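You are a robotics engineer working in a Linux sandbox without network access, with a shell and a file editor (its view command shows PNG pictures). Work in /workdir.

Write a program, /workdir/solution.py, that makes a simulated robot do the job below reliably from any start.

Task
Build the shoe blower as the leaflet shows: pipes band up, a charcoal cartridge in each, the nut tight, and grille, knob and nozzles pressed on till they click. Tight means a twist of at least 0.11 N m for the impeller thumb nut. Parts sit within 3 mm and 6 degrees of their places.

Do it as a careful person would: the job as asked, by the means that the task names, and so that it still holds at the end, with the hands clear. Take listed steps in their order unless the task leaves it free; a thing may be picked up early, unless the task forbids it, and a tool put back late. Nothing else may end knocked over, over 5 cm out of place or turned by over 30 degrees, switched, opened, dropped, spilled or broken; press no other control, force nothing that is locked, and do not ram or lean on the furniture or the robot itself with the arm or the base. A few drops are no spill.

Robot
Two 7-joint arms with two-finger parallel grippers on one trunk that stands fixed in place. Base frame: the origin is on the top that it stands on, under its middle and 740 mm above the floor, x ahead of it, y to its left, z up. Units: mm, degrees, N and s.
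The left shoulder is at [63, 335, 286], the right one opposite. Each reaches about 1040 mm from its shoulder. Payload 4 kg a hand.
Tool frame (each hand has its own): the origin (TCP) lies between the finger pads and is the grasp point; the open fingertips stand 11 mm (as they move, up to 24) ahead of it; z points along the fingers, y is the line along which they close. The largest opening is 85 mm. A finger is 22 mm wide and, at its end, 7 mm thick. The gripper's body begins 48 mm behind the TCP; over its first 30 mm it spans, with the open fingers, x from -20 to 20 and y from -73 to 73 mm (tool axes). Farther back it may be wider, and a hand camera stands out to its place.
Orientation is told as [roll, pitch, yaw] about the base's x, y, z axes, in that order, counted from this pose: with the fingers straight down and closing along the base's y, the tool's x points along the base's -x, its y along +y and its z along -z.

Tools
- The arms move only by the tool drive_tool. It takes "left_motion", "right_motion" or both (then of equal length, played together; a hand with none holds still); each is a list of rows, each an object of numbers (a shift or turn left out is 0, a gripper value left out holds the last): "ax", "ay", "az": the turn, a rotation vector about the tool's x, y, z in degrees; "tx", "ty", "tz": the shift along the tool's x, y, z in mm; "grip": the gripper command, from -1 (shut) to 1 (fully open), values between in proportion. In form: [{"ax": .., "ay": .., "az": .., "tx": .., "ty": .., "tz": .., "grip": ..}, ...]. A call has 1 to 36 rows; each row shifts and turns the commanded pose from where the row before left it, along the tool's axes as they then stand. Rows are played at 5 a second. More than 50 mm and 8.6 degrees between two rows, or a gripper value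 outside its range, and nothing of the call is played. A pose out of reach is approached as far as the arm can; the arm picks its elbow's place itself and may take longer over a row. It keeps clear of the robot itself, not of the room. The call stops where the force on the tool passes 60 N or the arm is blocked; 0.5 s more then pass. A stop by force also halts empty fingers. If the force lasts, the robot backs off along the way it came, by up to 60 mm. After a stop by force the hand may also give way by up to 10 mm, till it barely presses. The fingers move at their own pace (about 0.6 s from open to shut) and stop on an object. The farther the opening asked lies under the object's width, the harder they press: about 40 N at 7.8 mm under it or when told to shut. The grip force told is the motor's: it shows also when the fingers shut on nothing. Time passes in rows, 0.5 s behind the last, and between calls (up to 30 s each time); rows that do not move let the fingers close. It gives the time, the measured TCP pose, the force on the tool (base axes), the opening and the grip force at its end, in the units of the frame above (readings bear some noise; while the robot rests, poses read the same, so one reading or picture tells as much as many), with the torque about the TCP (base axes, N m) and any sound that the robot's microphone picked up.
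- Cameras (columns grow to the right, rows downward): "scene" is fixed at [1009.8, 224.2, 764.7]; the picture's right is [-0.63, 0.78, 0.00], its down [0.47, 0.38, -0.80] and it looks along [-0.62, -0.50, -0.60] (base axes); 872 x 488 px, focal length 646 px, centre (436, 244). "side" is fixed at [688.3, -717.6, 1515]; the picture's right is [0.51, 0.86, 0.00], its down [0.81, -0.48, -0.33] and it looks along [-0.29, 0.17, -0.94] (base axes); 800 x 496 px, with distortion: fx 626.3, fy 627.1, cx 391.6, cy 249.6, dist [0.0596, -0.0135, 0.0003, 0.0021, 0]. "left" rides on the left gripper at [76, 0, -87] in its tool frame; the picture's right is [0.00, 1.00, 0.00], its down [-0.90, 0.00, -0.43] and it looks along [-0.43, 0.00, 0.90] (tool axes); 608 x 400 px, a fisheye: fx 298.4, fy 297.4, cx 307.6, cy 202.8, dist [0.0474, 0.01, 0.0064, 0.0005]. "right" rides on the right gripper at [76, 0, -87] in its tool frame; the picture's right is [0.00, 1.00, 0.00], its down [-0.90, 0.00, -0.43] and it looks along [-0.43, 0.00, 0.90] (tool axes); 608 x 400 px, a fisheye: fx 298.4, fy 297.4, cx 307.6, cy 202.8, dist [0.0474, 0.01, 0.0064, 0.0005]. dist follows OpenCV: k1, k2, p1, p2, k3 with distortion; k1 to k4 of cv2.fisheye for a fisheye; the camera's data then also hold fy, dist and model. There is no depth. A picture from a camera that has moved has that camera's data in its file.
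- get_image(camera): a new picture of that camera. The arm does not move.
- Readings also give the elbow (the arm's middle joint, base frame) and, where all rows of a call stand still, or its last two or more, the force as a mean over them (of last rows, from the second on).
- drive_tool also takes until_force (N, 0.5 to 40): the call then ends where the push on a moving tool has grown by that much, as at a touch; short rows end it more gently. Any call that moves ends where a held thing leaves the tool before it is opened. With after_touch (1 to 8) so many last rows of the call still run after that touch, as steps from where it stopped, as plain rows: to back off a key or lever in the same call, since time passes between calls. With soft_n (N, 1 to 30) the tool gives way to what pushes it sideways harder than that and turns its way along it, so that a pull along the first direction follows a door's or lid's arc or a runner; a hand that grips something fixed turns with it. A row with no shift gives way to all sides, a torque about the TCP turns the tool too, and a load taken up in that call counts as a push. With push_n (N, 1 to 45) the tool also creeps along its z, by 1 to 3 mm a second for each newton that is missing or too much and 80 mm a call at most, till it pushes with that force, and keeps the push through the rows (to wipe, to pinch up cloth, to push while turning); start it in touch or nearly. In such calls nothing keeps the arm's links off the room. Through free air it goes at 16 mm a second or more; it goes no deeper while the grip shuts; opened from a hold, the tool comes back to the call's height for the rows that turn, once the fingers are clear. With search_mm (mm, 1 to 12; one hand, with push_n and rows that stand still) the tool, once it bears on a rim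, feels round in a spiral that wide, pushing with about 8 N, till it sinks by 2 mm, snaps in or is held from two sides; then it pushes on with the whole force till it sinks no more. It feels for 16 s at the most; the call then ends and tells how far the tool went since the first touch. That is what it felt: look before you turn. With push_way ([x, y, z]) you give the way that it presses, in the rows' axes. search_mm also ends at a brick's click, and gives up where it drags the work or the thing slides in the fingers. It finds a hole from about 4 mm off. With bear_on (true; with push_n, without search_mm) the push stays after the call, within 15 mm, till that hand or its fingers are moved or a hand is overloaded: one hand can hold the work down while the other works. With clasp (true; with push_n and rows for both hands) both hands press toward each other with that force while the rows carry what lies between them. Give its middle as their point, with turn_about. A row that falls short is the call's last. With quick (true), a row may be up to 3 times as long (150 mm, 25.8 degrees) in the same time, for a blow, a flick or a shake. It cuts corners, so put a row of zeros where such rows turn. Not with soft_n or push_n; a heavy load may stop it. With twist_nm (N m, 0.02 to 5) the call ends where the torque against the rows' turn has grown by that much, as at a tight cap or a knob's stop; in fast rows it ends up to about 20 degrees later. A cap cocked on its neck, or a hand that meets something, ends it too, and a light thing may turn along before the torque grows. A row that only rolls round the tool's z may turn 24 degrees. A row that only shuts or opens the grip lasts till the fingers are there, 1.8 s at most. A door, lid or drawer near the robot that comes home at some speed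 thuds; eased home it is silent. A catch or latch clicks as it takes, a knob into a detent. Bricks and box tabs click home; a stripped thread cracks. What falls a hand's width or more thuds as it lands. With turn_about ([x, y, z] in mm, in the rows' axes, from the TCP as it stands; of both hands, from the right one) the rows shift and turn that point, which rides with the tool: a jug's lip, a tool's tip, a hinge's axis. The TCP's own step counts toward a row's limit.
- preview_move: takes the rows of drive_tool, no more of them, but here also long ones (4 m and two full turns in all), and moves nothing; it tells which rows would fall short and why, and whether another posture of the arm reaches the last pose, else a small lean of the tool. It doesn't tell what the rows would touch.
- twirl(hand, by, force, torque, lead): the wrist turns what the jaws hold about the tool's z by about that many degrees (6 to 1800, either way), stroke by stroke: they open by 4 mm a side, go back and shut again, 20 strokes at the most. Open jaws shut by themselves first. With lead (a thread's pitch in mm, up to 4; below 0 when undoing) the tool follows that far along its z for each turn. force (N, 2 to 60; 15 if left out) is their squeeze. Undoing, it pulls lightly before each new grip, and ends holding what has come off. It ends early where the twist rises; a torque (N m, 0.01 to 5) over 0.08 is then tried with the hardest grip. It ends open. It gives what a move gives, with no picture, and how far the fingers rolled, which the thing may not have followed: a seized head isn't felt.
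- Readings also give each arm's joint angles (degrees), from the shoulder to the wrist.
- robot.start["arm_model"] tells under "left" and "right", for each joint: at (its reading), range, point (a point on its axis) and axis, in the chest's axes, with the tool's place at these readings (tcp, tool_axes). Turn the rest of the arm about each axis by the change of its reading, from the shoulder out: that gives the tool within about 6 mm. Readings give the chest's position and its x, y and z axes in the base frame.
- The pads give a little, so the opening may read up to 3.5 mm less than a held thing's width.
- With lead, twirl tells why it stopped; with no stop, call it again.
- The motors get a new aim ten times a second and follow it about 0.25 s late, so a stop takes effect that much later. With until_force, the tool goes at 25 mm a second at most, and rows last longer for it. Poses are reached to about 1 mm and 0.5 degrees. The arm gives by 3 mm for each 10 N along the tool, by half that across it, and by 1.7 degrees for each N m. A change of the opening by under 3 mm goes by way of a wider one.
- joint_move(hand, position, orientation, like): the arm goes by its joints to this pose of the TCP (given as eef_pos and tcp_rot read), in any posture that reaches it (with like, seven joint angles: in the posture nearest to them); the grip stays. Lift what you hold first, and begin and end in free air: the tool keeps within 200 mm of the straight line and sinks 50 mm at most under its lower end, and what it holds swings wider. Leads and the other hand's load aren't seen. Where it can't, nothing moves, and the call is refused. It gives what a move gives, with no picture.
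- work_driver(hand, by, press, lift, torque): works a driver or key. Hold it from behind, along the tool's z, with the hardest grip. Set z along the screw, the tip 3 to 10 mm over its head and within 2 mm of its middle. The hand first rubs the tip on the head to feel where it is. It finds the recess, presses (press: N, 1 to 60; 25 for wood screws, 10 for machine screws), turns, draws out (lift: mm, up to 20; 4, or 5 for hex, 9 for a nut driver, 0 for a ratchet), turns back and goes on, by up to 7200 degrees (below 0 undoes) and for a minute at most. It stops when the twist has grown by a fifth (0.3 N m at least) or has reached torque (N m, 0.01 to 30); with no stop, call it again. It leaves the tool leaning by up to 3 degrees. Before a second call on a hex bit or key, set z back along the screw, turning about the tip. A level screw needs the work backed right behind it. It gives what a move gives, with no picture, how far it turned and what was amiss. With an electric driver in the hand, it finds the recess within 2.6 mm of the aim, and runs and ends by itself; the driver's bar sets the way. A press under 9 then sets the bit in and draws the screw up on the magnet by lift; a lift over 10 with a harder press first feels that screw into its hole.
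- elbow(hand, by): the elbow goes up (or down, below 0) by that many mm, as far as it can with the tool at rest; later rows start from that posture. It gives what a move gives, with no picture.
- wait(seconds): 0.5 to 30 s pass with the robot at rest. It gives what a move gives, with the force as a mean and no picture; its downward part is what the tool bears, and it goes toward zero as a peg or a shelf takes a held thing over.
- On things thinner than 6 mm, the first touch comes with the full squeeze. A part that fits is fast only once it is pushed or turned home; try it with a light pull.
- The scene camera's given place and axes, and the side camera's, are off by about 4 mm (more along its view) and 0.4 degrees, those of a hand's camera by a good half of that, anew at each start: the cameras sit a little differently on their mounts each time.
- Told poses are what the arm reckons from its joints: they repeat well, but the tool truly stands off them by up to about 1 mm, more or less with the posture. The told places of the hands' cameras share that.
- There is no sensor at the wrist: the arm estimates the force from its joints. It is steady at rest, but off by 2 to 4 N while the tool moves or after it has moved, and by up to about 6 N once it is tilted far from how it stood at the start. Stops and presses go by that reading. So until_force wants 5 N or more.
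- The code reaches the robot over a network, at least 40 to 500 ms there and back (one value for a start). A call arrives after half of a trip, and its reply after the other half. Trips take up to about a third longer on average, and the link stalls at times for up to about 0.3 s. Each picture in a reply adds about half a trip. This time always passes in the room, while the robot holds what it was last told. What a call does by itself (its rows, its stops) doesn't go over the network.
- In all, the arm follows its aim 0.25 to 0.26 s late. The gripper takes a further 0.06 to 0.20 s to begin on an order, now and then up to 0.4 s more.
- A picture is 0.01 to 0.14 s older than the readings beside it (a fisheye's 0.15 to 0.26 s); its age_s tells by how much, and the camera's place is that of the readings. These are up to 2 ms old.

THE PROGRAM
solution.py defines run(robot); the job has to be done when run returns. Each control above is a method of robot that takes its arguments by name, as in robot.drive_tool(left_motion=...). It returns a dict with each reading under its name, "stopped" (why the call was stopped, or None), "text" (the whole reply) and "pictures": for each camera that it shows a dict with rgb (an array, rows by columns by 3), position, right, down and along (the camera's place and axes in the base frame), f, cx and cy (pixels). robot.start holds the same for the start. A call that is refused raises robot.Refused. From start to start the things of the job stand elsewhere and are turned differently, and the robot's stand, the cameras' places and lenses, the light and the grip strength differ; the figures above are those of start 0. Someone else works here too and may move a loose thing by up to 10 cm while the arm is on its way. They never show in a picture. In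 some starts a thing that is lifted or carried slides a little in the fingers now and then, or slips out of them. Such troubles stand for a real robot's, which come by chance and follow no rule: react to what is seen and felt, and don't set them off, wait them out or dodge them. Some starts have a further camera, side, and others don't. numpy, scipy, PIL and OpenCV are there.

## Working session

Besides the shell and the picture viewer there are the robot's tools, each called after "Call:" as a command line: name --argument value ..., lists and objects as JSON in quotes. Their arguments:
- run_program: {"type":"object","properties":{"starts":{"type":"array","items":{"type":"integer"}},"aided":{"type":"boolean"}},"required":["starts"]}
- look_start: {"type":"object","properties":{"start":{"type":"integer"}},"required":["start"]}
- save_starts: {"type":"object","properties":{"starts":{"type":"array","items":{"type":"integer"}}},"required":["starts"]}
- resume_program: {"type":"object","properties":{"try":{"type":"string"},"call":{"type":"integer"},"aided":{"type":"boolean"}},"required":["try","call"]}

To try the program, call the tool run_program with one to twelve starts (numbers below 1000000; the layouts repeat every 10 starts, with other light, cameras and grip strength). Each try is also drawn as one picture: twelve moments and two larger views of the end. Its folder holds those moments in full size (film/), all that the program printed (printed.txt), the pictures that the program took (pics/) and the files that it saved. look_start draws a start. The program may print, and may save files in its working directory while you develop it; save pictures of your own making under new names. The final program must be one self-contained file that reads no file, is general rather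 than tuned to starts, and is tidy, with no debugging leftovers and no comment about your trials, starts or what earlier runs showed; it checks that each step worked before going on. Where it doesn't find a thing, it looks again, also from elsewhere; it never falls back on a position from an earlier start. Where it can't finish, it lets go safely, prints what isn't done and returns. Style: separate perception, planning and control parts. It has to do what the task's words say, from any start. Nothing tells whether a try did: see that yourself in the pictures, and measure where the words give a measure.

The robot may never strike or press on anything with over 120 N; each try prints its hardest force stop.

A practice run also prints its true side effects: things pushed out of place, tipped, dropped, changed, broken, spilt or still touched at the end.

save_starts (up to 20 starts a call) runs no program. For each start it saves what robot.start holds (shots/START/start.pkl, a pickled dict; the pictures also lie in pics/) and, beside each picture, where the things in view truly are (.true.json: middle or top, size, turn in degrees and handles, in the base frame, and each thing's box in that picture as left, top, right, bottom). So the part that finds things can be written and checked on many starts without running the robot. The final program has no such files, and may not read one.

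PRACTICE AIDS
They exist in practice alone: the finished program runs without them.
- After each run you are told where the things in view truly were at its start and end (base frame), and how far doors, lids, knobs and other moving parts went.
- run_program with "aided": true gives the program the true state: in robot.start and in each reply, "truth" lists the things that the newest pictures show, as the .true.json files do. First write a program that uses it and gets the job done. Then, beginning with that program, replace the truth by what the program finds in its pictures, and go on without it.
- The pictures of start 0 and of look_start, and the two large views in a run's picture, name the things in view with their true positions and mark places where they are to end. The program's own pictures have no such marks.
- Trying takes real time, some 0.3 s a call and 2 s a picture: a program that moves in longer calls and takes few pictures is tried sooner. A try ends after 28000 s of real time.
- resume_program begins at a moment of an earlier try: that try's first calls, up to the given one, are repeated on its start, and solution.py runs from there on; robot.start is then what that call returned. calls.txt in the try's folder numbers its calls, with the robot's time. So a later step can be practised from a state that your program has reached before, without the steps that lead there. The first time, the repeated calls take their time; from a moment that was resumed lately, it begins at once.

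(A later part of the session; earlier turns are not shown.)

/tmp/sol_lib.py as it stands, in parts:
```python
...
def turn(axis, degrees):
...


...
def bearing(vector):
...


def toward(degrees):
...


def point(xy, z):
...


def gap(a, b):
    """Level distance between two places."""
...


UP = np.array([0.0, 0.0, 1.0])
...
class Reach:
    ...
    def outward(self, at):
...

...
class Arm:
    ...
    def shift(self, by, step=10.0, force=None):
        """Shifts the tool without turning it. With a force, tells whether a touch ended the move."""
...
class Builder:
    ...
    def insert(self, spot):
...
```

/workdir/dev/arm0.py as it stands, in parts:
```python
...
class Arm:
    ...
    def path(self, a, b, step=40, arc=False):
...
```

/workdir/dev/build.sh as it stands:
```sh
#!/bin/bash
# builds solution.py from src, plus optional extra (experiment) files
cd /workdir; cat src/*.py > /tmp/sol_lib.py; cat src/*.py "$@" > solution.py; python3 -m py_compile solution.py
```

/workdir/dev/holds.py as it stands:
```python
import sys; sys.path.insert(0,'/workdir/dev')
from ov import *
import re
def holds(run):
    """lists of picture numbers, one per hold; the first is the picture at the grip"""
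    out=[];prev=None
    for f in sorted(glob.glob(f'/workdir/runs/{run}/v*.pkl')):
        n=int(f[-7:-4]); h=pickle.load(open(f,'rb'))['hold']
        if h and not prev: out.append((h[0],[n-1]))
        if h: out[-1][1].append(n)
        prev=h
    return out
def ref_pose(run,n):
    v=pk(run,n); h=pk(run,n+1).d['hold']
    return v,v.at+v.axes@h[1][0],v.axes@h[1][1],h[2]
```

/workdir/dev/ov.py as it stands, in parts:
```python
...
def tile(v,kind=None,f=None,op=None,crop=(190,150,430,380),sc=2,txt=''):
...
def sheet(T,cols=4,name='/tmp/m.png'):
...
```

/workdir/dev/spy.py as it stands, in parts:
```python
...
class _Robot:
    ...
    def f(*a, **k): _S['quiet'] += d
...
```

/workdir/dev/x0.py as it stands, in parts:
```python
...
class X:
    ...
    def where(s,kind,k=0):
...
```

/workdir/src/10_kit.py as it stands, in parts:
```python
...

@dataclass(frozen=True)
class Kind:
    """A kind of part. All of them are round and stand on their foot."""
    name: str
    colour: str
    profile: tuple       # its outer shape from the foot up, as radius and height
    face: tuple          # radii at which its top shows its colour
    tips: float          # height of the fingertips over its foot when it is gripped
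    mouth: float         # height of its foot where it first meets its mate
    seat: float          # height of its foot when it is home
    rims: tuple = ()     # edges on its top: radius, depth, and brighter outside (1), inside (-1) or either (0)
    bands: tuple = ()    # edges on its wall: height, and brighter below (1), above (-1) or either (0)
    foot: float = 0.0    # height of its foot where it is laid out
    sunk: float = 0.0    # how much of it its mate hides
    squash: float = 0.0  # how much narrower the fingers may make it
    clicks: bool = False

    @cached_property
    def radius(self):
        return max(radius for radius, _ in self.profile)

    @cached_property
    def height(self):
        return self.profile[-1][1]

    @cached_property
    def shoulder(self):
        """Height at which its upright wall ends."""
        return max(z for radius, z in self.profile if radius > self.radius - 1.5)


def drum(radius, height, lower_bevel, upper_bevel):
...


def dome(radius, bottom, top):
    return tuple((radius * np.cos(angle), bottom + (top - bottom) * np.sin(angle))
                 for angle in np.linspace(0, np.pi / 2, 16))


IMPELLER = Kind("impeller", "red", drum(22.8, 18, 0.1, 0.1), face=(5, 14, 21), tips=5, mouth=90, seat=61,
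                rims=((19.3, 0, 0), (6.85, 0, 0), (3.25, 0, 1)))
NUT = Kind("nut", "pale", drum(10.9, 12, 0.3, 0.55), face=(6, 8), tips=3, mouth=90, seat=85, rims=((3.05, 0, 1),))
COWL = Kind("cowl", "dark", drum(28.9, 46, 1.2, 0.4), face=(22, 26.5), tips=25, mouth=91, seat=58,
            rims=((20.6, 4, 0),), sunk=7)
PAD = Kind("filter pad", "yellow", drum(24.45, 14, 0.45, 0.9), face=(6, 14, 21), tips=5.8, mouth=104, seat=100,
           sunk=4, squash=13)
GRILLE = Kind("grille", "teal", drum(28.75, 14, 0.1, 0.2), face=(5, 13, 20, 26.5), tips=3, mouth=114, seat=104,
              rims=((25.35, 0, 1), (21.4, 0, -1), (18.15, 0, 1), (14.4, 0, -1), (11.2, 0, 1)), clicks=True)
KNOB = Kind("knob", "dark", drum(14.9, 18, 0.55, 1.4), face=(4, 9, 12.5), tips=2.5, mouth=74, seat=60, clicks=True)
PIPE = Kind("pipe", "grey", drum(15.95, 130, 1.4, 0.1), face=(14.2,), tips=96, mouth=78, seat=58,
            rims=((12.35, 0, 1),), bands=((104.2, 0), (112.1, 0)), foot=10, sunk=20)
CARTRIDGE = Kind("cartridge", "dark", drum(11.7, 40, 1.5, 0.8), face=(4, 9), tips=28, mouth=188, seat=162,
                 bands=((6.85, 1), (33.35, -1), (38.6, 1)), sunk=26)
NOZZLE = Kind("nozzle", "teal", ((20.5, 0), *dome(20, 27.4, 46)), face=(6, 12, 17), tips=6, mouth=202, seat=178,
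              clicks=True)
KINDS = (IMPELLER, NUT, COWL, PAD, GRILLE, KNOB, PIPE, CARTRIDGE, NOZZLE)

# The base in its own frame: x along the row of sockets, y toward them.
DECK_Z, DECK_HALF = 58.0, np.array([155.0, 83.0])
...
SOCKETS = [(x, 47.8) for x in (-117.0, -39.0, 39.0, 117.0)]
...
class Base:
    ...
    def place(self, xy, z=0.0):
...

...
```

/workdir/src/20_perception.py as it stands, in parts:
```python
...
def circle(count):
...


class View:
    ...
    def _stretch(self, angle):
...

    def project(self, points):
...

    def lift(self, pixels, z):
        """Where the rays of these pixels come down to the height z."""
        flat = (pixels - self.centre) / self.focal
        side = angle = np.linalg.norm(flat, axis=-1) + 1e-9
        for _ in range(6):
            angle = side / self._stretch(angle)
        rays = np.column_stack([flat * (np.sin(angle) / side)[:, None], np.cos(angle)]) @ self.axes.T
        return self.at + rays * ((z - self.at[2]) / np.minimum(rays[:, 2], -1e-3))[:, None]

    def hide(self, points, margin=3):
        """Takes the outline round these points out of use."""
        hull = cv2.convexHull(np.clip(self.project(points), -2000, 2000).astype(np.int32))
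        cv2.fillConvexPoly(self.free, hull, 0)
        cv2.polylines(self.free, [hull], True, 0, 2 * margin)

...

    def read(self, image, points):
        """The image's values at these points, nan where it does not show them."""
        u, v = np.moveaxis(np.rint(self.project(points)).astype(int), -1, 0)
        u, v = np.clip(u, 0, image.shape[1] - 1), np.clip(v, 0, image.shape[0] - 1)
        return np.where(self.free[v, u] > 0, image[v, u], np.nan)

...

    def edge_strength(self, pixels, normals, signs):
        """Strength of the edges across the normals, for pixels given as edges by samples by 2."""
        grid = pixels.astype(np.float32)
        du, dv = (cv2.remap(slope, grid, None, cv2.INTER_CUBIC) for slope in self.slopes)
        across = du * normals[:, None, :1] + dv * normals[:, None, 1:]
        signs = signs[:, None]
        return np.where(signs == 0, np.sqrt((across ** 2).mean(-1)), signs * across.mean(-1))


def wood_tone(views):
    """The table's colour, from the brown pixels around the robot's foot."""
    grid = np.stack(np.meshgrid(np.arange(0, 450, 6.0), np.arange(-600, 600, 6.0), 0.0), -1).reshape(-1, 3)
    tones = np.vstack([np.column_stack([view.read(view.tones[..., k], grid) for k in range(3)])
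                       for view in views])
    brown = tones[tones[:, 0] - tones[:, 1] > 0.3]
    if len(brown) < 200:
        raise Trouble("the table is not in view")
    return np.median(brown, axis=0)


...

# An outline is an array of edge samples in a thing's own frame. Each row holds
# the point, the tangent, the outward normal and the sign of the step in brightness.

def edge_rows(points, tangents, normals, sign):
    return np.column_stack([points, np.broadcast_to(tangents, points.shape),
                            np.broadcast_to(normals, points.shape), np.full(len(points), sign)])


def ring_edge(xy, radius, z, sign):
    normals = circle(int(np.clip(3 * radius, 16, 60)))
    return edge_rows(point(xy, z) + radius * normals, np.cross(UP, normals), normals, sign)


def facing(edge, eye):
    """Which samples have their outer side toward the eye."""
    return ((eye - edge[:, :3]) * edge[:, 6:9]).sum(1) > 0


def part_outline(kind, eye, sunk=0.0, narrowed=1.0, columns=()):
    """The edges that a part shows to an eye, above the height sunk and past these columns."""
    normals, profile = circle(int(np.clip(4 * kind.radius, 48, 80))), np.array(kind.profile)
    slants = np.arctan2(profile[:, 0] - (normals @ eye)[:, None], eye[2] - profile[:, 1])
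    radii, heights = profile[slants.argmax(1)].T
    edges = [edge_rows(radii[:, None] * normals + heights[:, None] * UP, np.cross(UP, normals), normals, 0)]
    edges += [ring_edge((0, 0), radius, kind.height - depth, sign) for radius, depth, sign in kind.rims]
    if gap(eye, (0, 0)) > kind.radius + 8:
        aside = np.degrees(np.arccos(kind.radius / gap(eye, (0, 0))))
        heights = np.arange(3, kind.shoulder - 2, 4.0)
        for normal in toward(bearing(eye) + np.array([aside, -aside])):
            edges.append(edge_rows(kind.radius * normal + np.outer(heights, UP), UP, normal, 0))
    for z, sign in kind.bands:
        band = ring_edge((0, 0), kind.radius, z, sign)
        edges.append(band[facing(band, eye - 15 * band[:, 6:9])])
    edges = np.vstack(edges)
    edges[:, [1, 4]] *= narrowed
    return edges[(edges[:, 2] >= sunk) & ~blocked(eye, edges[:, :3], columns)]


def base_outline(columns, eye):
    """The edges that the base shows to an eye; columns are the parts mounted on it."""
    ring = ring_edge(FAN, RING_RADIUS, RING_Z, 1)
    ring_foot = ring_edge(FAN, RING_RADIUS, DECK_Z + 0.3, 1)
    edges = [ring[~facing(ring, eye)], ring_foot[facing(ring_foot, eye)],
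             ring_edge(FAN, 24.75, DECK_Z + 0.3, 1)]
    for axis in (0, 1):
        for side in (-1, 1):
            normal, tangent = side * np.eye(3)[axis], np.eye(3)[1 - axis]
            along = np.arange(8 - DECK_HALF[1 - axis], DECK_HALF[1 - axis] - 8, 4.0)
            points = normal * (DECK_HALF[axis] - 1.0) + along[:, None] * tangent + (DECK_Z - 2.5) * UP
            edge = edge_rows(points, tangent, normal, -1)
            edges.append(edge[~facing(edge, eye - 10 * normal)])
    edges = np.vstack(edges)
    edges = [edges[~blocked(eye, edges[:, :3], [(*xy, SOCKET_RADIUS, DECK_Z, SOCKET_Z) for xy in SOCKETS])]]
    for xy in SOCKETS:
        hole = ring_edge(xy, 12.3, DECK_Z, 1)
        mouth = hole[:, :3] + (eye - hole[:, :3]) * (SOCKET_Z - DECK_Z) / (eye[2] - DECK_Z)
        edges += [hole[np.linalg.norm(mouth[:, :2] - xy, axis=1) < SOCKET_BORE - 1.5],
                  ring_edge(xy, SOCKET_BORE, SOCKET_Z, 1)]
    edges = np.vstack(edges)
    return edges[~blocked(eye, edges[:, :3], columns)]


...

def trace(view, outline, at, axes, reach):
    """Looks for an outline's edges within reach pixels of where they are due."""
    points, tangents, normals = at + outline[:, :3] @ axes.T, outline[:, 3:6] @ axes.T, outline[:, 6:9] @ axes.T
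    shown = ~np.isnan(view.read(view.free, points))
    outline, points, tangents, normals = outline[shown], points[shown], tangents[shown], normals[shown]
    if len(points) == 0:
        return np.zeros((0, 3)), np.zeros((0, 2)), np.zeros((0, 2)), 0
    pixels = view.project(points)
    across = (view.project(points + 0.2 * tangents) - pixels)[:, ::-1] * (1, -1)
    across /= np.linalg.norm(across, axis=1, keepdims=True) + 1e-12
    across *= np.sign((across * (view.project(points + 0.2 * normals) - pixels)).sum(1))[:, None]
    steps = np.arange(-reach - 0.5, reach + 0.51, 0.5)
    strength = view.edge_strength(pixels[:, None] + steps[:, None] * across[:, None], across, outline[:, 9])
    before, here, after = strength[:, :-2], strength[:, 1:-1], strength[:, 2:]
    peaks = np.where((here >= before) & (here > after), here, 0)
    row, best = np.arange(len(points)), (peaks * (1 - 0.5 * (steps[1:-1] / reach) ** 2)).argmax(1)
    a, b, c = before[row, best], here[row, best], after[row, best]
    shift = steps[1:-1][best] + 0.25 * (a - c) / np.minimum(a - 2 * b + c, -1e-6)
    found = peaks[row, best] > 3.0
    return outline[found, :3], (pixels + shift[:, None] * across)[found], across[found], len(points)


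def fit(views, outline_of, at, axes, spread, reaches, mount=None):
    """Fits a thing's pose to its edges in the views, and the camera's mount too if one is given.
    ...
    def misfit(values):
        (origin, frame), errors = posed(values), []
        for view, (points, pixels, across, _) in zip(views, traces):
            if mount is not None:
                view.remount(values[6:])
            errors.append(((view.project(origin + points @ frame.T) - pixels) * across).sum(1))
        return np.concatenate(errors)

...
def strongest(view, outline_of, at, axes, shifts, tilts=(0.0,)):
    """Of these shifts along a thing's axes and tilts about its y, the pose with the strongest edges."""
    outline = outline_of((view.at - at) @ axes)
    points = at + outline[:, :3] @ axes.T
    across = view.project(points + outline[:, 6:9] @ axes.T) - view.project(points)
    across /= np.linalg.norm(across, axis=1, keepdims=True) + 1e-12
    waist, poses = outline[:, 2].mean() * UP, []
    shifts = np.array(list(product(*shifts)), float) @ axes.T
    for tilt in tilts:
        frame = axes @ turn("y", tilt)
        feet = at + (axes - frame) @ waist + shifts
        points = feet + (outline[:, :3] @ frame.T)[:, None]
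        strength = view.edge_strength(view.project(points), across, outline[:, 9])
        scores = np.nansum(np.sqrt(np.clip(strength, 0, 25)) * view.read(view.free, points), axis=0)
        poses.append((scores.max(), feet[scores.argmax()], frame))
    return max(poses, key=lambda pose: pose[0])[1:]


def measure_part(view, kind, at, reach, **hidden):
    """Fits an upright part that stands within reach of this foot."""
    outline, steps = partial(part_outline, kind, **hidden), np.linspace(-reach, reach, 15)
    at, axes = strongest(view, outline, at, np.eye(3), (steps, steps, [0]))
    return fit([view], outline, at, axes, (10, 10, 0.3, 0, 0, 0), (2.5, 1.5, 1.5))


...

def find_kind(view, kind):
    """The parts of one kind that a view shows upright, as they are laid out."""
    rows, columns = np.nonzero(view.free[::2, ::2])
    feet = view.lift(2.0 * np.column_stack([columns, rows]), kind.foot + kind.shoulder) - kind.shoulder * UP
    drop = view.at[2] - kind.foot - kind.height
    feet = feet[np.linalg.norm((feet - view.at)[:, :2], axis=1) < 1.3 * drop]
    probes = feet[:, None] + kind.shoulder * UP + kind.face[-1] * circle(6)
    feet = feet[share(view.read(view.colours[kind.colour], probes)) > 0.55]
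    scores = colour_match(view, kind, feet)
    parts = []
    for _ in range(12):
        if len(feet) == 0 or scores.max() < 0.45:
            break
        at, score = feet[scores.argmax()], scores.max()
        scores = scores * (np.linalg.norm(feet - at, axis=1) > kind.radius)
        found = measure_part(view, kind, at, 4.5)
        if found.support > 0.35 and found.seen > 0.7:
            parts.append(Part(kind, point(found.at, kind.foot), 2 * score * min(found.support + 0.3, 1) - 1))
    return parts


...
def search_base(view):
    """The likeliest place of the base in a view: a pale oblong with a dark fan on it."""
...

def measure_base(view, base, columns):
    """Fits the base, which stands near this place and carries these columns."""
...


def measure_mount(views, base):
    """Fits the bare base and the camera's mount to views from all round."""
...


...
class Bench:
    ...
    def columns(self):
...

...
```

```bash
cd /workdir && python3 - <<'E'
import sys; sys.path.insert(0,'dev')
from holds import *
rng=np.random.default_rng(0)
st=np.arange(-3,3.01,0.15); G=np.array(list(product(st,st))); r2=(G**2).sum(1)
for sig,w,k in [(0.9,0.5,0.9),(0.7,0.5,0.9),(0.7,0.7,0.9),(0.9,0.7,0.7),(1.1,0.6,0.8),(0.9,0.6,0.6)]:
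  for err in (0.6,1.0):
    N=[]
    for _ in range(1000):
        t=rng.normal(0,err,2); o=np.exp(-r2/2/sig**2)
        for n in range(1,61):
            p=G[o.argmax()]+rng.normal(0,0.45,2)
            if np.hypot(*(p+rng.normal(0,.15,2)-t))<0.65: break
            o*=1-k*np.exp(-((G-p)**2).sum(1)/2/w**2)
        N.append(n)
    N=np.array(N); print(sig,w,k,'err',err,'mean %.1f'%N.mean(),'>15: %.3f >30: %.3f'%((N>15).mean(),(N>30).mean()),end=' | ')
  print()
for run in ('013_start0','013_start1','013_start2','013_start3','012_start7'):
    for n in (1,2):
        v=pk(run,n); v.wood=wood_tone([v]); b=search_base(v); outline=partial(base_outline,[]); steps=np.arange(-15,15.1,1.5)
        at,axes=strongest(v,outline,b.at,turn('z',b.yaw),(steps,steps,[0]))
        print(run,n,[ (round(f.support,2),round(f.seen,2),f.at[2].round(1)) for f in (fit([v],outline,at,axes,(50,50,z,0,0,20),(7.,4.,2.,1.5)) for z in (0.5,5))], round(fit([v],outline,at,axes,(50,50,5,0.5,0.5,20),(7.,4.,2.,1.5)).support,2))
E
```

```text
0.9 0.5 0.9 err 0.6 mean 4.3 >15: 0.035 >30: 0.004 | 0.9 0.5 0.9 err 1.0 mean 9.7 >15: 0.195 >30: 0.070 | 
0.7 0.5 0.9 err 0.6 mean 4.4 >15: 0.037 >30: 0.007 | 0.7 0.5 0.9 err 1.0 mean 11.4 >15: 0.237 >30: 0.092 | 
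0.7 0.7 0.9 err 0.6 mean 4.5 >15: 0.042 >30: 0.010 | 0.7 0.7 0.9 err 1.0 mean 9.9 >15: 0.206 >30: 0.055 | 
0.9 0.7 0.7 err 0.6 mean 4.5 >15: 0.043 >30: 0.010 | 0.9 0.7 0.7 err 1.0 mean 9.6 >15: 0.182 >30: 0.059 | 
1.1 0.6 0.8 err 0.6 mean 5.0 >15: 0.060 >30: 0.018 | 1.1 0.6 0.8 err 1.0 mean 10.3 >15: 0.215 >30: 0.065 | 
0.9 0.6 0.6 err 0.6 mean 4.1 >15: 0.019 >30: 0.007 | 0.9 0.6 0.6 err 1.0 mean 10.4 >15: 0.220 >30: 0.083 | 
013_start0 1 [(np.float64(0.75), 0.92, np.float64(-0.4)), (np.float64(0.88), 0.92, np.float64(-3.2))] 0.91
013_start0 2 [(np.float64(0.93), 0.79, np.float64(-1.8)), (np.float64(0.98), 0.79, np.float64(-2.4))] 0.99
013_start1 1 [(np.float64(0.59), 0.98, np.float64(-0.6)), (np.float64(0.78), 0.98, np.float64(-4.2))] 0.88
013_start1 2 [(np.float64(0.62), 0.39, np.float64(-0.0)), (np.float64(0.87), 0.39, np.float64(-6.1))] 0.89
013_start2 1 [(np.float64(0.7), 0.92, np.float64(0.4)), (np.float64(0.99), 0.92, np.float64(5.3))] 1.0
013_start2 2 [(np.float64(0.74), 0.84, np.float64(3.7)), (np.float64(1.0), 0.84, np.float64(5.4))] 1.0
013_start3 1 [(np.float64(0.97), 0.91, np.float64(0.2)), (np.float64(0.96), 0.91, np.float64(0.6))] 0.98
013_start3 2 [(np.float64(0.98), 0.89, np.float64(-0.3)), (np.float64(0.98), 0.89, np.float64(-0.4))] 0.99
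012_start7 1 [(np.float64(0.93), 1.0, np.float64(-1.3)), (np.float64(0.97), 1.0, np.float64(-3.7))] 0.98
012_start7 2 [(np.float64(0.94), 0.95, np.float64(-2.0)), (np.float64(0.98), 0.95, np.float64(-2.3))] 1.0
```

```bash
cd /workdir && cat > dev/t_noz.py <<'E'
import sys; sys.path.insert(0,'/workdir/dev')
from holds import *
T=[]
for run in sys.argv[1:]:
  L=open(f'/workdir/runs/{run}/log.txt').read().split('\n'); low=set(); pic=0; off={}
  for l in L:
    if l.startswith('  pic'): pic=int(l.split()[1])
    if l.startswith('LOWER 9'): low.add(pic+1)
  for name,ns in holds(run):
    if name not in ('nozzle','cartridge'): continue
    h=pk(run,ns[2]); H=turn('z',h.heading)
    b=measure_base(h,h.base,h.d['mounted']).as_base
    sp=min(SOCKETS,key=lambda s:gap(b.place(s),h.d['at'])); due=b.place(sp,58)
    if name=='cartridge':
        p=measure_part(h,PIPE,due,3,sunk=116); a=pk(run,ns[-1]+1); c=measure_part(a,CARTRIDGE,point(p.at,162),3,sunk=26)
        e=pk(run,ns[-1]); foot=e.at+e.axes@e.d['hold'][1][0]
        off[sp]=c.at-p.at; print(run[-1],sp[0],'cart-pipe',(off[sp]@H)[:2],'held-pipe',((foot-p.at)@H)[:2],'s %.2f %.2f'%(p.support,c.support),'base-pipe',((due-p.at)@H)[:2]); continue
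    v,at,axes,op=ref_pose(run,ns[0]); f=measure_part(v,NOZZLE,point(at,0),2); iv=(f.at-v.at)@v.axes
    c=measure_part(h,CARTRIDGE,point(due,162),3,sunk=26); P=c.at-off[sp]; s=''
    for n in ns:
        if n in low:
            w=pk(run,n); foot=w.at+w.axes@iv
            if abs(w.d['axes'][2,0])<.05: s+=' (%.1f,%.1f)%.0f'%(*((foot-P)@H)[:2],foot[2]); 
    print('   ',sp[0],'s%.2f'%c.support,s)
    if s:
        w=pk(run,min(n for n in ns if n in low)); T.append(tile(w,crop=(250,110,370,240),sc=3))
sheet(T,5)
E
python3 dev/t_noz.py 013_start0 013_start1
```

```text
0 -117.0 cart-pipe [ 0.36 -0.57] held-pipe [ 1.03 -0.83] s 0.95 0.82 base-pipe [ 0.94 -0.92]
0 -39.0 cart-pipe [-0.58  0.05] held-pipe [-0.28 -0.7 ] s 1.00 0.90 base-pipe [ 0.11 -1.01]
0 39.0 cart-pipe [-0.73 -0.45] held-pipe [-0.69 -0.83] s 0.96 0.90 base-pipe [ 0.36 -0.39]
0 117.0 cart-pipe [-0.21 -0.14] held-pipe [-1.05 -0.86] s 0.95 0.85 base-pipe [1.36 1.27]
    -117.0 s0.61  (1.7,-1.5)188 (1.3,-1.3)189 (1.5,-0.7)188 (0.4,-0.4)182
    -39.0 s0.58 
    -39.0 s0.60  (-0.5,-0.4)183
    39.0 s0.68  (0.1,0.0)182
    117.0 s0.58  (-1.9,-1.2)188 (-2.0,-0.7)188 (-0.7,-2.1)192 (-1.0,-0.5)188 (-2.6,-0.8)192 (-2.4,-1.4)192 (-0.5,-2.5)192 (-0.0,-0.7)188 (-1.1,-0.2)188 (-3.2,-0.4)192 (-3.3,-1.9)192 (0.3,-0.6)188
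    117.0 s0.60  (-1.1,-1.5)188 (-1.1,-1.2)188 (-0.2,-1.4)188 (-1.1,-0.0)182
1 -117.0 cart-pipe [-0.32  0.26] held-pipe [ 0.3  -0.45] s 0.95 0.84 base-pipe [ 0.47 -0.77]
1 -39.0 cart-pipe [-0.42  0.19] held-pipe [-0.26 -0.07] s 0.97 0.90 base-pipe [0.4  0.39]
1 39.0 cart-pipe [0.25 0.4 ] held-pipe [0.59 0.05] s 0.96 0.79 base-pipe [0.73 0.5 ]
1 117.0 cart-pipe [-0.45  0.61] held-pipe [0.77 1.27] s 0.96 0.85 base-pipe [1.44 1.57]
    -117.0 s0.56  (0.3,-0.5)182
    -39.0 s0.63  (-0.4,-0.4)183
    39.0 s0.56  (0.6,-0.1)188 (0.3,-0.4)188 (0.9,0.1)188 (0.8,0.9)188 (-0.5,-0.3)183
    117.0 s0.54  (-1.8,-0.8)188 (-1.7,-1.1)183
```

View /tmp/m.png

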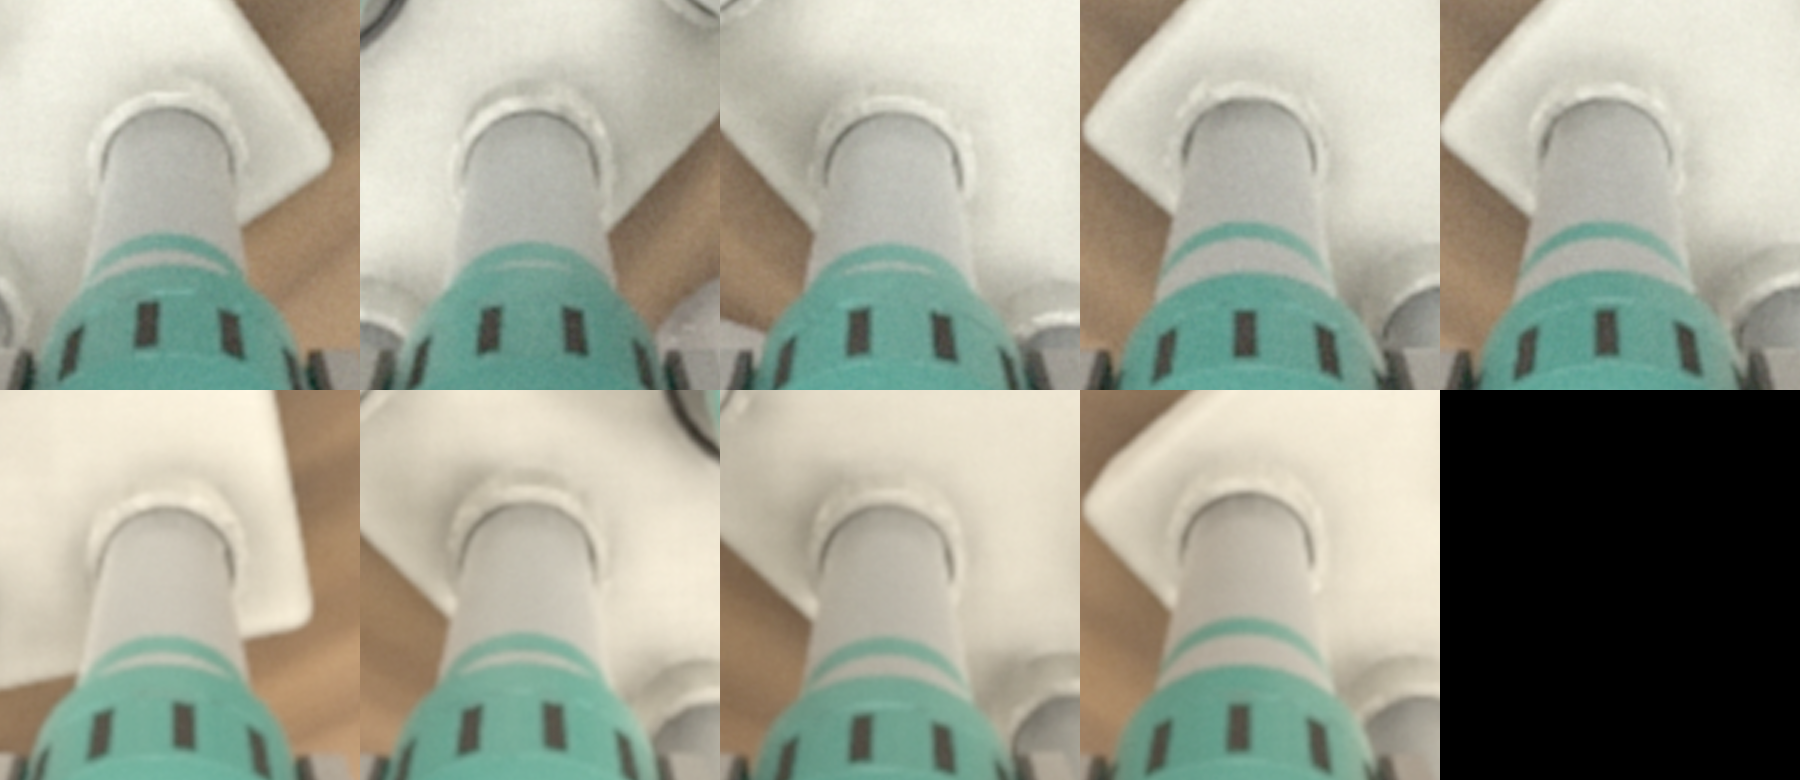

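```bash
cd /workdir && python3 - <<'E'
p='src/20_perception.py'; s=open(p).read()
s=s.replace('''        signs = signs[:, None]
        return np.where(signs == 0, np.sqrt((across ** 2).mean(-1)), signs * across.mean(-1))''','''        signs = signs[:, None]
        return np.select([signs == 0, np.abs(signs) == 1],
                         [np.sqrt((across ** 2).mean(-1)), signs * across.mean(-1)],
                         signs * (across[..., 0] - across[..., 1]) / 2)''')
open(p,'w').write(s)
p='src/10_kit.py'; s=open(p).read()
s=s.replace("bands=((104.2, 0), (112.1, 0))","bands=((104.2, 2), (112.1, -2))")
open(p,'w').write(s)
E
dev/build.sh dev/spy.py; cat > dev/t_noz.py <<'E'
import sys; sys.path.insert(0,'/workdir/dev')
from holds import *
def band(v,at):
    def outline(eye):
        e=np.vstack([ring_edge((0,0),PIPE.radius,z,s) for z,s in PIPE.bands]); return e[facing(e,eye-15*e[:,6:9])]
    steps=np.linspace(-3,3,15); at,axes=strongest(v,outline,at,np.eye(3),(steps,steps,[0]))
    return fit([v],outline,at,axes,(10,10,0.01,0,0,0),(2.5,1.5,1.5))
for run in sys.argv[1:]:
  L=open(f'/workdir/runs/{run}/log.txt').read().split('\n'); low=set(); pic=0; off={}
  for l in L:
    if l.startswith('  pic'): pic=int(l.split()[1])
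    if l.startswith('LOWER 9'): low.add(pic+1)
  for name,ns in holds(run):
    if name not in ('nozzle',): continue
    h=pk(run,ns[2]); H=turn('z',h.heading)
    b=measure_base(h,h.base,h.d['mounted']).as_base
    sp=min(SOCKETS,key=lambda s:gap(b.place(s),h.d['at'])); due=b.place(sp,58)
    v,at,axes,op=ref_pose(run,ns[0]); f=measure_part(v,NOZZLE,point(at,0),2); iv=(f.at-v.at)@v.axes
    c=measure_part(h,CARTRIDGE,point(due,162),3,sunk=26); P=point(c.at,58); B=band(h,P)
    print(run[-1],sp[0],'hover band-cart',((B.at-P)@H)[:2],'s%.2f'%B.support); s='';t=''
    for n in ns:
        if n in low:
            w=pk(run,n); foot=w.at+w.axes@iv
            if abs(w.d['axes'][2,0])>.05: continue
            R=[]
            for m in (n-1,n):
                w=pk(run,m); ft=w.at+w.axes@iv; w.hide(ft+20.5*circle(24),margin=1); R.append(band(w,P))
            s+=' (%.1f,%.1f)%s'%(*((foot-R[0].at)@H)[:2],'OK' if foot[2]<185 else '-'); t+=' (%.1f,%.1f)s%.1f'%(*((R[0].at-P)@H)[:2],R[0].support)+'/(%.1f,%.1f)'%(*((R[1].at-P)@H)[:2],)
    print('     foot-band(before)',s); print('     band-cart',t[:200])
E
python3 dev/t_noz.py 013_start0 013_start1
```

```text
0 -117.0 hover band-cart [ 0.58 -0.15] s0.37
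     foot-band(before)  (1.7,-1.2)- (1.0,-0.8)- (1.4,-0.1)- (0.1,0.3)OK
     band-cart  (-0.3,0.3)s0.9/(0.2,0.2) (-0.0,0.1)s0.9/(-0.2,0.2) (-0.2,-0.0)s0.8/(-0.1,0.1) (-0.1,-0.1)s0.8/(0.2,0.2)
0 -39.0 hover band-cart [1.31 0.84] s0.47
     foot-band(before) 
     band-cart 
0 -39.0 hover band-cart [-0.27 -1.02] s0.37
     foot-band(before)  (0.4,-0.2)OK
     band-cart  (-0.5,0.1)s0.8/(0.0,0.4)
0 39.0 hover band-cart [ 0.85 -1.21] s0.40
     foot-band(before)  (0.1,-0.3)OK
     band-cart  (0.9,0.3)s0.8/(1.4,-0.2)
0 117.0 hover band-cart [1.7  0.41] s0.43
     foot-band(before)  (-2.4,-1.4)- (-2.7,-0.6)- (-1.3,-2.4)- (-1.8,-0.3)- (-2.9,-0.9)- (-2.8,-1.1)- (-0.9,-2.4)- (-0.4,-0.8)- (-1.9,0.2)- (-3.9,-0.2)- (-3.9,-1.6)- (-0.4,-0.2)-
     band-cart  (0.7,0.3)s0.8/(0.5,0.1) (0.9,-0.0)s0.8/(0.5,0.4) (0.8,0.4)s0.9/(0.5,0.2) (1.0,-0.1)s0.8/(0.1,-0.1) (0.5,0.3)s0.8/(0.5,0.1) (0.6,-0.1)s0.8/(0.4,0.2) (0.7,0.1)s0.8/(0.4,-0.0) (0.6,0.2)s0.9/(0.8,-0.4) (
0 117.0 hover band-cart [ 1.08 -1.45] s0.40
     foot-band(before)  (-2.1,-1.6)- (-1.7,-0.7)- (-0.8,-0.9)- (-3.0,-1.3)OK
     band-cart  (1.2,0.2)s0.8/(1.0,-0.3) (0.8,-0.3)s0.8/(-0.5,-0.4) (0.8,-0.3)s0.8/(-0.2,-0.8) (2.1,1.4)s0.0/(-0.4,0.3)
1 -117.0 hover band-cart [ 1.25 -0.36] s0.47
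     foot-band(before)  (0.3,0.1)OK
     band-cart  (0.3,-0.8)s0.8/(1.0,-0.7)
1 -39.0 hover band-cart [ 0.1  -1.84] s0.38
     foot-band(before)  (0.1,-0.2)OK
     band-cart  (-0.3,-0.7)s0.8/(0.6,-0.4)
1 39.0 hover band-cart [-0.7  -0.41] s0.34
     foot-band(before)  (0.7,0.2)- (0.3,-0.0)- (0.4,0.6)- (0.5,1.4)- (-0.8,-0.0)OK
     band-cart  (-0.5,-0.6)s0.8/(-0.3,-0.7) (-0.4,-0.7)s0.8/(0.4,-0.6) (0.2,-0.8)s0.8/(0.1,-0.7) (-0.0,-0.8)s0.8/(-0.0,-0.6) (-0.0,-0.6)s0.8/(-0.1,-0.5)
1 117.0 hover band-cart [0.17 0.51] s0.43
     foot-band(before)  (-1.6,-0.3)- (-1.6,-0.6)OK
     band-cart  (0.1,-1.1)s0.9/(0.3,-1.4) (0.3,-1.2)s0.8/(-0.6,-1.5)
```

```bash
cd /workdir && cp -r src /tmp/src_v1 && python3 - <<'E'
def sub(s,a,b):
    assert s.count(a)==1,(s.count(a),a); return s.replace(a,b)
def between(s,a,b,new):
    i=s.index(a); j=s.index(b,i); return s[:i]+new+s[j:]
p='src/10_kit.py'; s=open(p).read()
s=sub(s,'np.linspace(0, np.pi / 2, 16))','np.linspace(0, 1.5, 16))')
s=sub(s,'''    rims: tuple = ()     # edges on its top: radius, depth, and brighter outside (1), inside (-1) or either (0)
    bands: tuple = ()    # edges on its wall: height, and brighter below (1), above (-1) or either (0)''','''    rims: tuple = ()     # edges on its top: radius, depth, and the step from inside to outside
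    bands: tuple = ()    # edges on its wall: height, and the step from above to below''')
s=sub(s,'''@dataclass(frozen=True)
class Kind:''','''# How the picture changes across an edge.
ANY, BRIGHTER, DARKER, REDDER, GREENER = 0, 1, -1, 2, -2


@dataclass(frozen=True)
class Kind:''')
s=between(s,'IMPELLER = Kind(','KINDS = ','''IMPELLER = Kind("impeller", "red", drum(22.8, 18, 0.1, 0.1), face=(5, 14, 21), tips=5, mouth=90, seat=61,
                rims=((19.3, 0, ANY), (6.85, 0, ANY), (3.25, 0, BRIGHTER)))
NUT = Kind("nut", "pale", drum(10.9, 12, 0.3, 0.55), face=(6, 8), tips=3, mouth=90, seat=85,
           rims=((3.05, 0, BRIGHTER),))
COWL = Kind("cowl", "dark", drum(28.9, 46, 1.2, 0.4), face=(22, 26.5), tips=25, mouth=91, seat=58,
            rims=((20.6, 4, ANY),), sunk=7)
PAD = Kind("filter pad", "yellow", drum(24.45, 14, 0.45, 0.9), face=(6, 14, 21), tips=5.8, mouth=104, seat=99.5,
           sunk=4, squash=15)
GRILLE = Kind("grille", "teal", drum(28.75, 14, 0.1, 0.2), face=(5, 13, 20, 26.5), tips=3, mouth=114, seat=104,
              rims=((25.35, 0, BRIGHTER), (21.4, 0, DARKER), (18.15, 0, BRIGHTER), (14.4, 0, DARKER),
                    (11.2, 0, BRIGHTER)), clicks=True)
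KNOB = Kind("knob", "dark", drum(14.9, 18, 0.55, 1.4), face=(4, 9, 12.5), tips=2.5, mouth=74, seat=60, clicks=True)
PIPE = Kind("pipe", "grey", drum(15.95, 130, 1.4, 0.1), face=(14.2,), tips=96, mouth=78, seat=58,
            rims=((12.35, 0, BRIGHTER),), bands=((104.2, REDDER), (112.1, GREENER)), foot=10, sunk=20)
CARTRIDGE = Kind("cartridge", "dark", drum(11.7, 40, 1.5, 0.8), face=(4, 9), tips=28, mouth=188, seat=162,
                 bands=((6.85, BRIGHTER), (33.35, DARKER), (38.6, BRIGHTER)), sunk=26)
NOZZLE = Kind("nozzle", "teal", ((20.5, 0), *dome(20, 27.4, 46)), face=(6, 12, 17), tips=6, mouth=193, seat=178,
              clicks=True)
''')
open(p,'w').write(s)

p='src/20_perception.py'; s=open(p).read()
s=between(s,'    def lift(self','    def hide(self','''    def rays(self, pixels):
        flat = (pixels - self.centre) / self.focal
        side = angle = np.linalg.norm(flat, axis=-1) + 1e-9
        for _ in range(6):
            angle = side / self._stretch(angle)
        return np.column_stack([flat * (np.sin(angle) / side)[:, None], np.cos(angle)]) @ self.axes.T

    def lift(self, pixels, z):
        """Where the rays of these pixels come down to the height z."""
        rays = self.rays(pixels)
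        return self.at + rays * ((z - self.at[2]) / np.minimum(rays[:, 2], -1e-3))[:, None]

''')
s=sub(s,'''    def read(self, image, points):''','''    def hide_part(self, kind, foot, axes):
        self.hide(foot + np.vstack([radius * circle(24) + z * UP for radius, z in kind.profile]) @ axes.T)

    def read(self, image, points):''')
s=between(s,'    def edge_strength(','def wood_tone','''    def edge_strength(self, pixels, normals, steps):
        """Strength of the edges across the normals, for pixels given as edges by samples by 2."""
        grid = pixels.astype(np.float32)
        du, dv = (cv2.remap(slope, grid, None, cv2.INTER_CUBIC) for slope in self.slopes)
        across = du * normals[:, None, :1] + dv * normals[:, None, 1:]
        sizes, signs = np.abs(steps)[:, None], np.sign(steps)[:, None]
        return np.select([sizes == BRIGHTER, sizes == REDDER],
                         [signs * across.mean(-1), signs * (across[..., 0] - across[..., 1])],
                         np.sqrt((across ** 2).mean(-1)))


''')
s=between(s,'# An outline is an array','def base_outline','''# An outline is an array of edge samples in a thing's own frame. Each row holds
# the point, the tangent, the outward normal and the step that the picture makes outward.

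def edge_rows(points, tangents, normals, step):
    return np.column_stack([points, np.broadcast_to(tangents, points.shape),
                            np.broadcast_to(normals, points.shape), np.full(len(points), step)])


def ring_edge(xy, radius, z, step):
    normals = circle(int(np.clip(3 * radius, 16, 60)))
    return edge_rows(point(xy, z) + radius * normals, np.cross(UP, normals), normals, step)


def facing(edge, eye):
    """Which samples have their outer side toward the eye."""
    return ((eye - edge[:, :3]) * edge[:, 6:9]).sum(1) > 0


def part_outline(kind, eye, sunk=0.0, narrowed=1.0):
    """The edges that a part shows to an eye, above the height sunk: its contour, its rims and its bands."""
    normals = circle(int(np.clip(4 * kind.radius, 48, 80)))
    radii, heights = np.array([(0, 0), *kind.profile, (0, kind.height)]).T
    front = np.diff(heights) * ((normals @ eye)[:, None] - radii[1:]) > np.diff(radii) * (eye[2] - heights[1:])
    side, corner = np.nonzero(front[:, :-1] != front[:, 1:])
    edges = [edge_rows(radii[corner + 1, None] * normals[side] + heights[corner + 1, None] * UP,
                       np.cross(UP, normals[side]), normals[side], ANY)]
    if gap(eye, (0, 0)) > kind.radius + 8:
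        aside = np.degrees(np.arccos(kind.radius / gap(eye, (0, 0))))
        wall = np.outer(np.arange(3, kind.shoulder - 2, 4.0), UP)
        edges += [edge_rows(kind.radius * normal + wall, UP, normal, ANY)
                  for normal in toward(bearing(eye) + np.array([aside, -aside]))]
    if eye[2] > kind.height + 30:
        edges += [ring_edge((0, 0), radius, kind.height - depth, step) for radius, depth, step in kind.rims]
    for z, step in kind.bands:
        band = ring_edge((0, 0), kind.radius, z, step)
        band = band[facing(band, eye - 15 * band[:, 6:9])]
        edges.append(edge_rows(band[:, :3], band[:, 3:6], -UP, step))
    edges = np.vstack(edges)
    edges[:, [1, 4]] *= narrowed
    return edges[edges[:, 2] >= sunk]


''')
s=s.replace('RING_Z, 1)','RING_Z, BRIGHTER)').replace('DECK_Z + 0.3, 1)','DECK_Z + 0.3, BRIGHTER)').replace('normal, -1)','normal, DARKER)').replace('12.3, DECK_Z, 1)','12.3, DECK_Z, BRIGHTER)').replace('SOCKET_Z, 1)','SOCKET_Z, BRIGHTER)')
s=between(s,'def trace(','    steps = np.arange(-reach','''def pictured(view, outline, at, axes):
    """The pixels of an outline in this pose, and the way that leads outward across it at each."""
    points, tangents, normals = at + outline[:, :3] @ axes.T, outline[:, 3:6] @ axes.T, outline[:, 6:9] @ axes.T
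    pixels = view.project(points)
    across = (view.project(points + 0.2 * tangents) - pixels)[:, ::-1] * (1, -1)
    across /= np.linalg.norm(across, axis=1, keepdims=True) + 1e-12
    return pixels, across * np.sign((across * (view.project(points + 0.2 * normals) - pixels)).sum(1))[:, None]


def trace(view, outline, at, axes, reach):
    """Looks for an outline's edges within reach pixels of where they are due.

    Returns the samples that have one, its pixels, the way across it, and how many samples are in view.
    """
    outline = outline[~np.isnan(view.read(view.free, at + outline[:, :3] @ axes.T))]
    if len(outline) == 0:
        return outline, np.zeros((0, 2)), np.zeros((0, 2)), 0
    pixels, across = pictured(view, outline, at, axes)
''')
s=sub(s,'np.arange(len(points)), (peaks','np.arange(len(outline)), (peaks')
s=sub(s,'return outline[found, :3], (pixels + shift[:, None] * across)[found], across[found], len(points)','return outline[found], (pixels + shift[:, None] * across)[found], across[found], len(outline)')
s=sub(s,'for view, (points, pixels, across, _) in zip','for view, (samples, pixels, across, _) in zip')
s=sub(s,'origin + points @ frame.T) - pixels)','origin + samples[:, :3] @ frame.T) - pixels)')
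s=sub(s,'''    points = at + outline[:, :3] @ axes.T
    across = view.project(points + outline[:, 6:9] @ axes.T) - view.project(points)
    across /= np.linalg.norm(across, axis=1, keepdims=True) + 1e-12
''','''    _, across = pictured(view, outline, at, axes)
''')
s=between(s,'def measure_part(','def find_kind','''def measure_part(view, kind, at, reach, sunk=0.0):
    """Fits an upright part that stands within reach of this foot."""
    outline, steps = partial(part_outline, kind, sunk=sunk), np.linspace(-reach, reach, 15)
    at, axes = strongest(view, outline, at, np.eye(3), (steps, steps, [0]))
    return fit([view], outline, at, axes, (10, 10, 0.3, 0, 0, 0), (2.5, 1.5, 1.5))


class Hold:
    """A part in the fingers, whose y lies along their closing. It is followed from picture to picture."""

    def __init__(self, kind, view, foot, axes, opening):
        self.kind, self.origin, self.opening = kind, foot, opening
        model = partial(part_outline, kind, narrowed=opening / (2 * kind.radius) if kind.squash else 1.0)
        foot, axes = strongest(view, model, foot, axes, (np.linspace(-1.5, 1.5, 11), np.linspace(-2.4, 2.4, 17), [0]))
        self._keep(view, fit([view], model, foot, axes, (5, 5, 0.3, 0, 0, 0), (2.5, 1.5, 1.5)))
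        self.edges, pixels, _, _ = trace(view, model((view.at - self.foot) @ axes), self.foot, axes, 1.5)
        depths = np.linalg.norm(self.foot + self.edges[:, :3] @ axes.T - view.at, axis=1, keepdims=True)
        self.edges[:, :3] = (view.at + depths * view.rays(pixels) - self.foot) @ axes

    def outline(self, _eye):
        """Its edges just as they showed when it was gripped."""
        return self.edges

    def _keep(self, view, found):
        self.foot, self.axes = found.at, found.axes
        self.in_view = (found.at - view.at) @ view.axes, view.axes.T @ found.axes

    @property
    def tilt(self):
        """How far its top leans toward the camera's side."""
        return np.degrees(np.arctan2(-self.axes[2, 0], self.axes[2, 2]))

    def track(self, view):
        """Finds the part in a new view, where it may have slid or tilted, and then takes it out of that view."""
        self.foot, self.axes = view.at + view.axes @ self.in_view[0], view.axes @ self.in_view[1]
        best = fit([view], self.outline, self.foot, self.axes, (0.01, 0.01, 0, 0, 0, 0), (1.5,))
        shifts = np.arange(-12, 12, 0.5), [0], np.arange(-16, 8, 1.0)
        for tilts, loose in (([0], 0), (range(-24, 25, 2), 5)):
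            if best.support < 0.8:
                foot, axes = strongest(view, self.outline, self.foot, self.axes, shifts, tilts)
                slid = fit([view], self.outline, foot, axes, (5, 2, 5, 0, loose, 0), (2.5, 1.5, 1.5))
                best = slid if slid.support > max(best.support + 0.18, 0.6) else best
        self._keep(view, best)
        view.hide_part(self.kind, self.foot, self.axes)


''')
s=between(s,'def measure_base(','def measure_mount','''def measure_base(view, base, columns, rough=False):
    """Fits the base, which stands near this place and carries these columns. A rough fit forgives the mount."""
    outline, steps = partial(base_outline, columns), np.arange(-15, 15.1, 1.5)
    at, axes = strongest(view, outline, base.at, turn("z", base.yaw), (steps, steps, [0]))
    spread = (50, 50, 5, 0.5, 0.5, 20) if rough else (50, 50, 0.5, 0, 0, 20)
    return fit([view], outline, at, axes, spread, (7.0, 4.0, 2.0, 1.5))


''')
open(p,'w').write(s)
E
dev/build.sh dev/spy.py; cat > dev/t_hold.py <<'E'
import sys; sys.path.insert(0,'/workdir/dev')
from holds import *
import sol_lib
for run in sys.argv[1:]:
    print(run)
    for name,ns in holds(run):
        k=KIND[name]; v,at,axes,op=ref_pose(run,ns[0]); H=Hold(k,v,point(at,k.foot),turn('z',v.heading),op); s=''; t=time.time()
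        for n in ns[1:]:
            w=pk(run,n); foot,ax=w.at+w.axes@H.in_view[0],w.axes@H.in_view[1]
            s0=fit([w],H.outline,foot,ax,(.01,.01,0,0,0,0),(1.5,)).support
            H.track(w); d=(H.foot-foot)@ax; dt=np.degrees(np.arcsin((ax.T@H.axes)[0,2]))
            if np.linalg.norm(d)>.05: s+=' [%d %.2f (%.1f,%.1f,%.1f) t%.0f]'%(n,s0,*d,dt)
            elif s0<0.7: s+=' %.2f'%s0
        if s: print('  ',name[:6],ns[0],len(H.edges),s)
E
time python3 dev/t_hold.py 012_start7 013_start0 013_start1 013_start2 013_start3
```

```text
012_start7
   cowl 35 115  0.66 0.63 0.64 0.64 0.64 0.63 0.65 [44 0.42 (-0.7,0.0,-0.1) t0]
   grille 61 293  0.54 [64 0.57 (-1.2,-0.1,-1.2) t0]
   pipe 82 140  0.62
   cartri 130 81  0.51
   cartri 140 78  0.49
013_start0
   nut 21 37  [26 0.76 (3.5,-0.0,2.9) t-3]
   cowl 36 131  0.59 0.65
   filter 44 46  [48 0.71 (0.4,-0.2,0.1) t-0]
   grille 53 292  0.54
   pipe 84 145  0.64
   pipe 101 148  0.70
   pipe 109 145  0.69
   cartri 118 77  0.48
   cartri 132 74  0.48
   cartri 141 72  0.49
   cartri 151 77  0.51
   nozzle 161 64  [163 0.63 (-0.2,0.1,-0.6) t-0] 0.70 0.65 0.63 0.59 0.68 0.66 [170 0.60 (-0.0,-0.1,1.9) t6] 0.69 0.69 0.69 0.66 0.69 0.68 0.56
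   nozzle 235 59  0.64 0.53
   nozzle 244 59  0.59
   nozzle 254 61  [255 0.52 (-0.8,0.0,-1.6) t-0] [256 0.74 (0.5,-0.1,0.9) t-0] 0.69 0.62 0.69 0.67 0.65 0.69 [311 0.57 (-1.0,0.0,-1.9) t-0]
   nozzle 315 66  [316 0.49 (-1.1,0.0,-2.2) t0] [317 0.43 (0.8,-0.2,1.3) t-0] 0.68 0.66 0.66 0.68 0.60 0.51
013_start1
   impell 18 140  0.66
   cowl 35 130  0.64 0.51 0.54
   filter 43 54  [46 0.72 (0.3,0.0,0.0) t0]
   grille 55 287  0.50
   cartri 108 76  0.43
   cartri 117 79  0.45
   cartri 125 75  0.43
   cartri 133 79  0.47
   nozzle 145 61  [147 0.58 (-0.4,0.2,-1.0) t-0] 0.67
   nozzle 155 62  [157 0.60 (-0.2,-0.1,-0.8) t0] 0.69 0.50 0.50
   nozzle 165 62  0.64 0.63 0.68 0.66 0.62 0.69 0.68 0.68 0.63 0.63
   nozzle 190 59  0.66 0.66 0.69 0.69 0.60 0.36
013_start2
   cowl 30 128  0.69 0.69
   filter 38 49  [39 0.45 (6.0,0.0,8.3) t-10] [44 0.21 (4.9,-0.1,2.6) t-16]
013_start3
   cowl 30 126  0.63 0.64 0.64
   filter 44 60  [48 0.28 (0.1,-0.0,1.2) t0] [52 0.08 (-0.3,-0.0,1.0) t0] 0.68 [61 0.71 (0.2,0.0,0.7) t0] 0.65 [75 0.72 (0.1,-0.0,0.7) t0] [78 0.49 (-6.7,0.1,-5.3) t0]
   grille 82 298  0.56
   pipe 111 140  [112 0.60 (-0.3,0.0,0.2) t-0]
   cartri 140 80  0.49
real	1m57.472s
user	2m0.167s
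sys	0m3.875s
```

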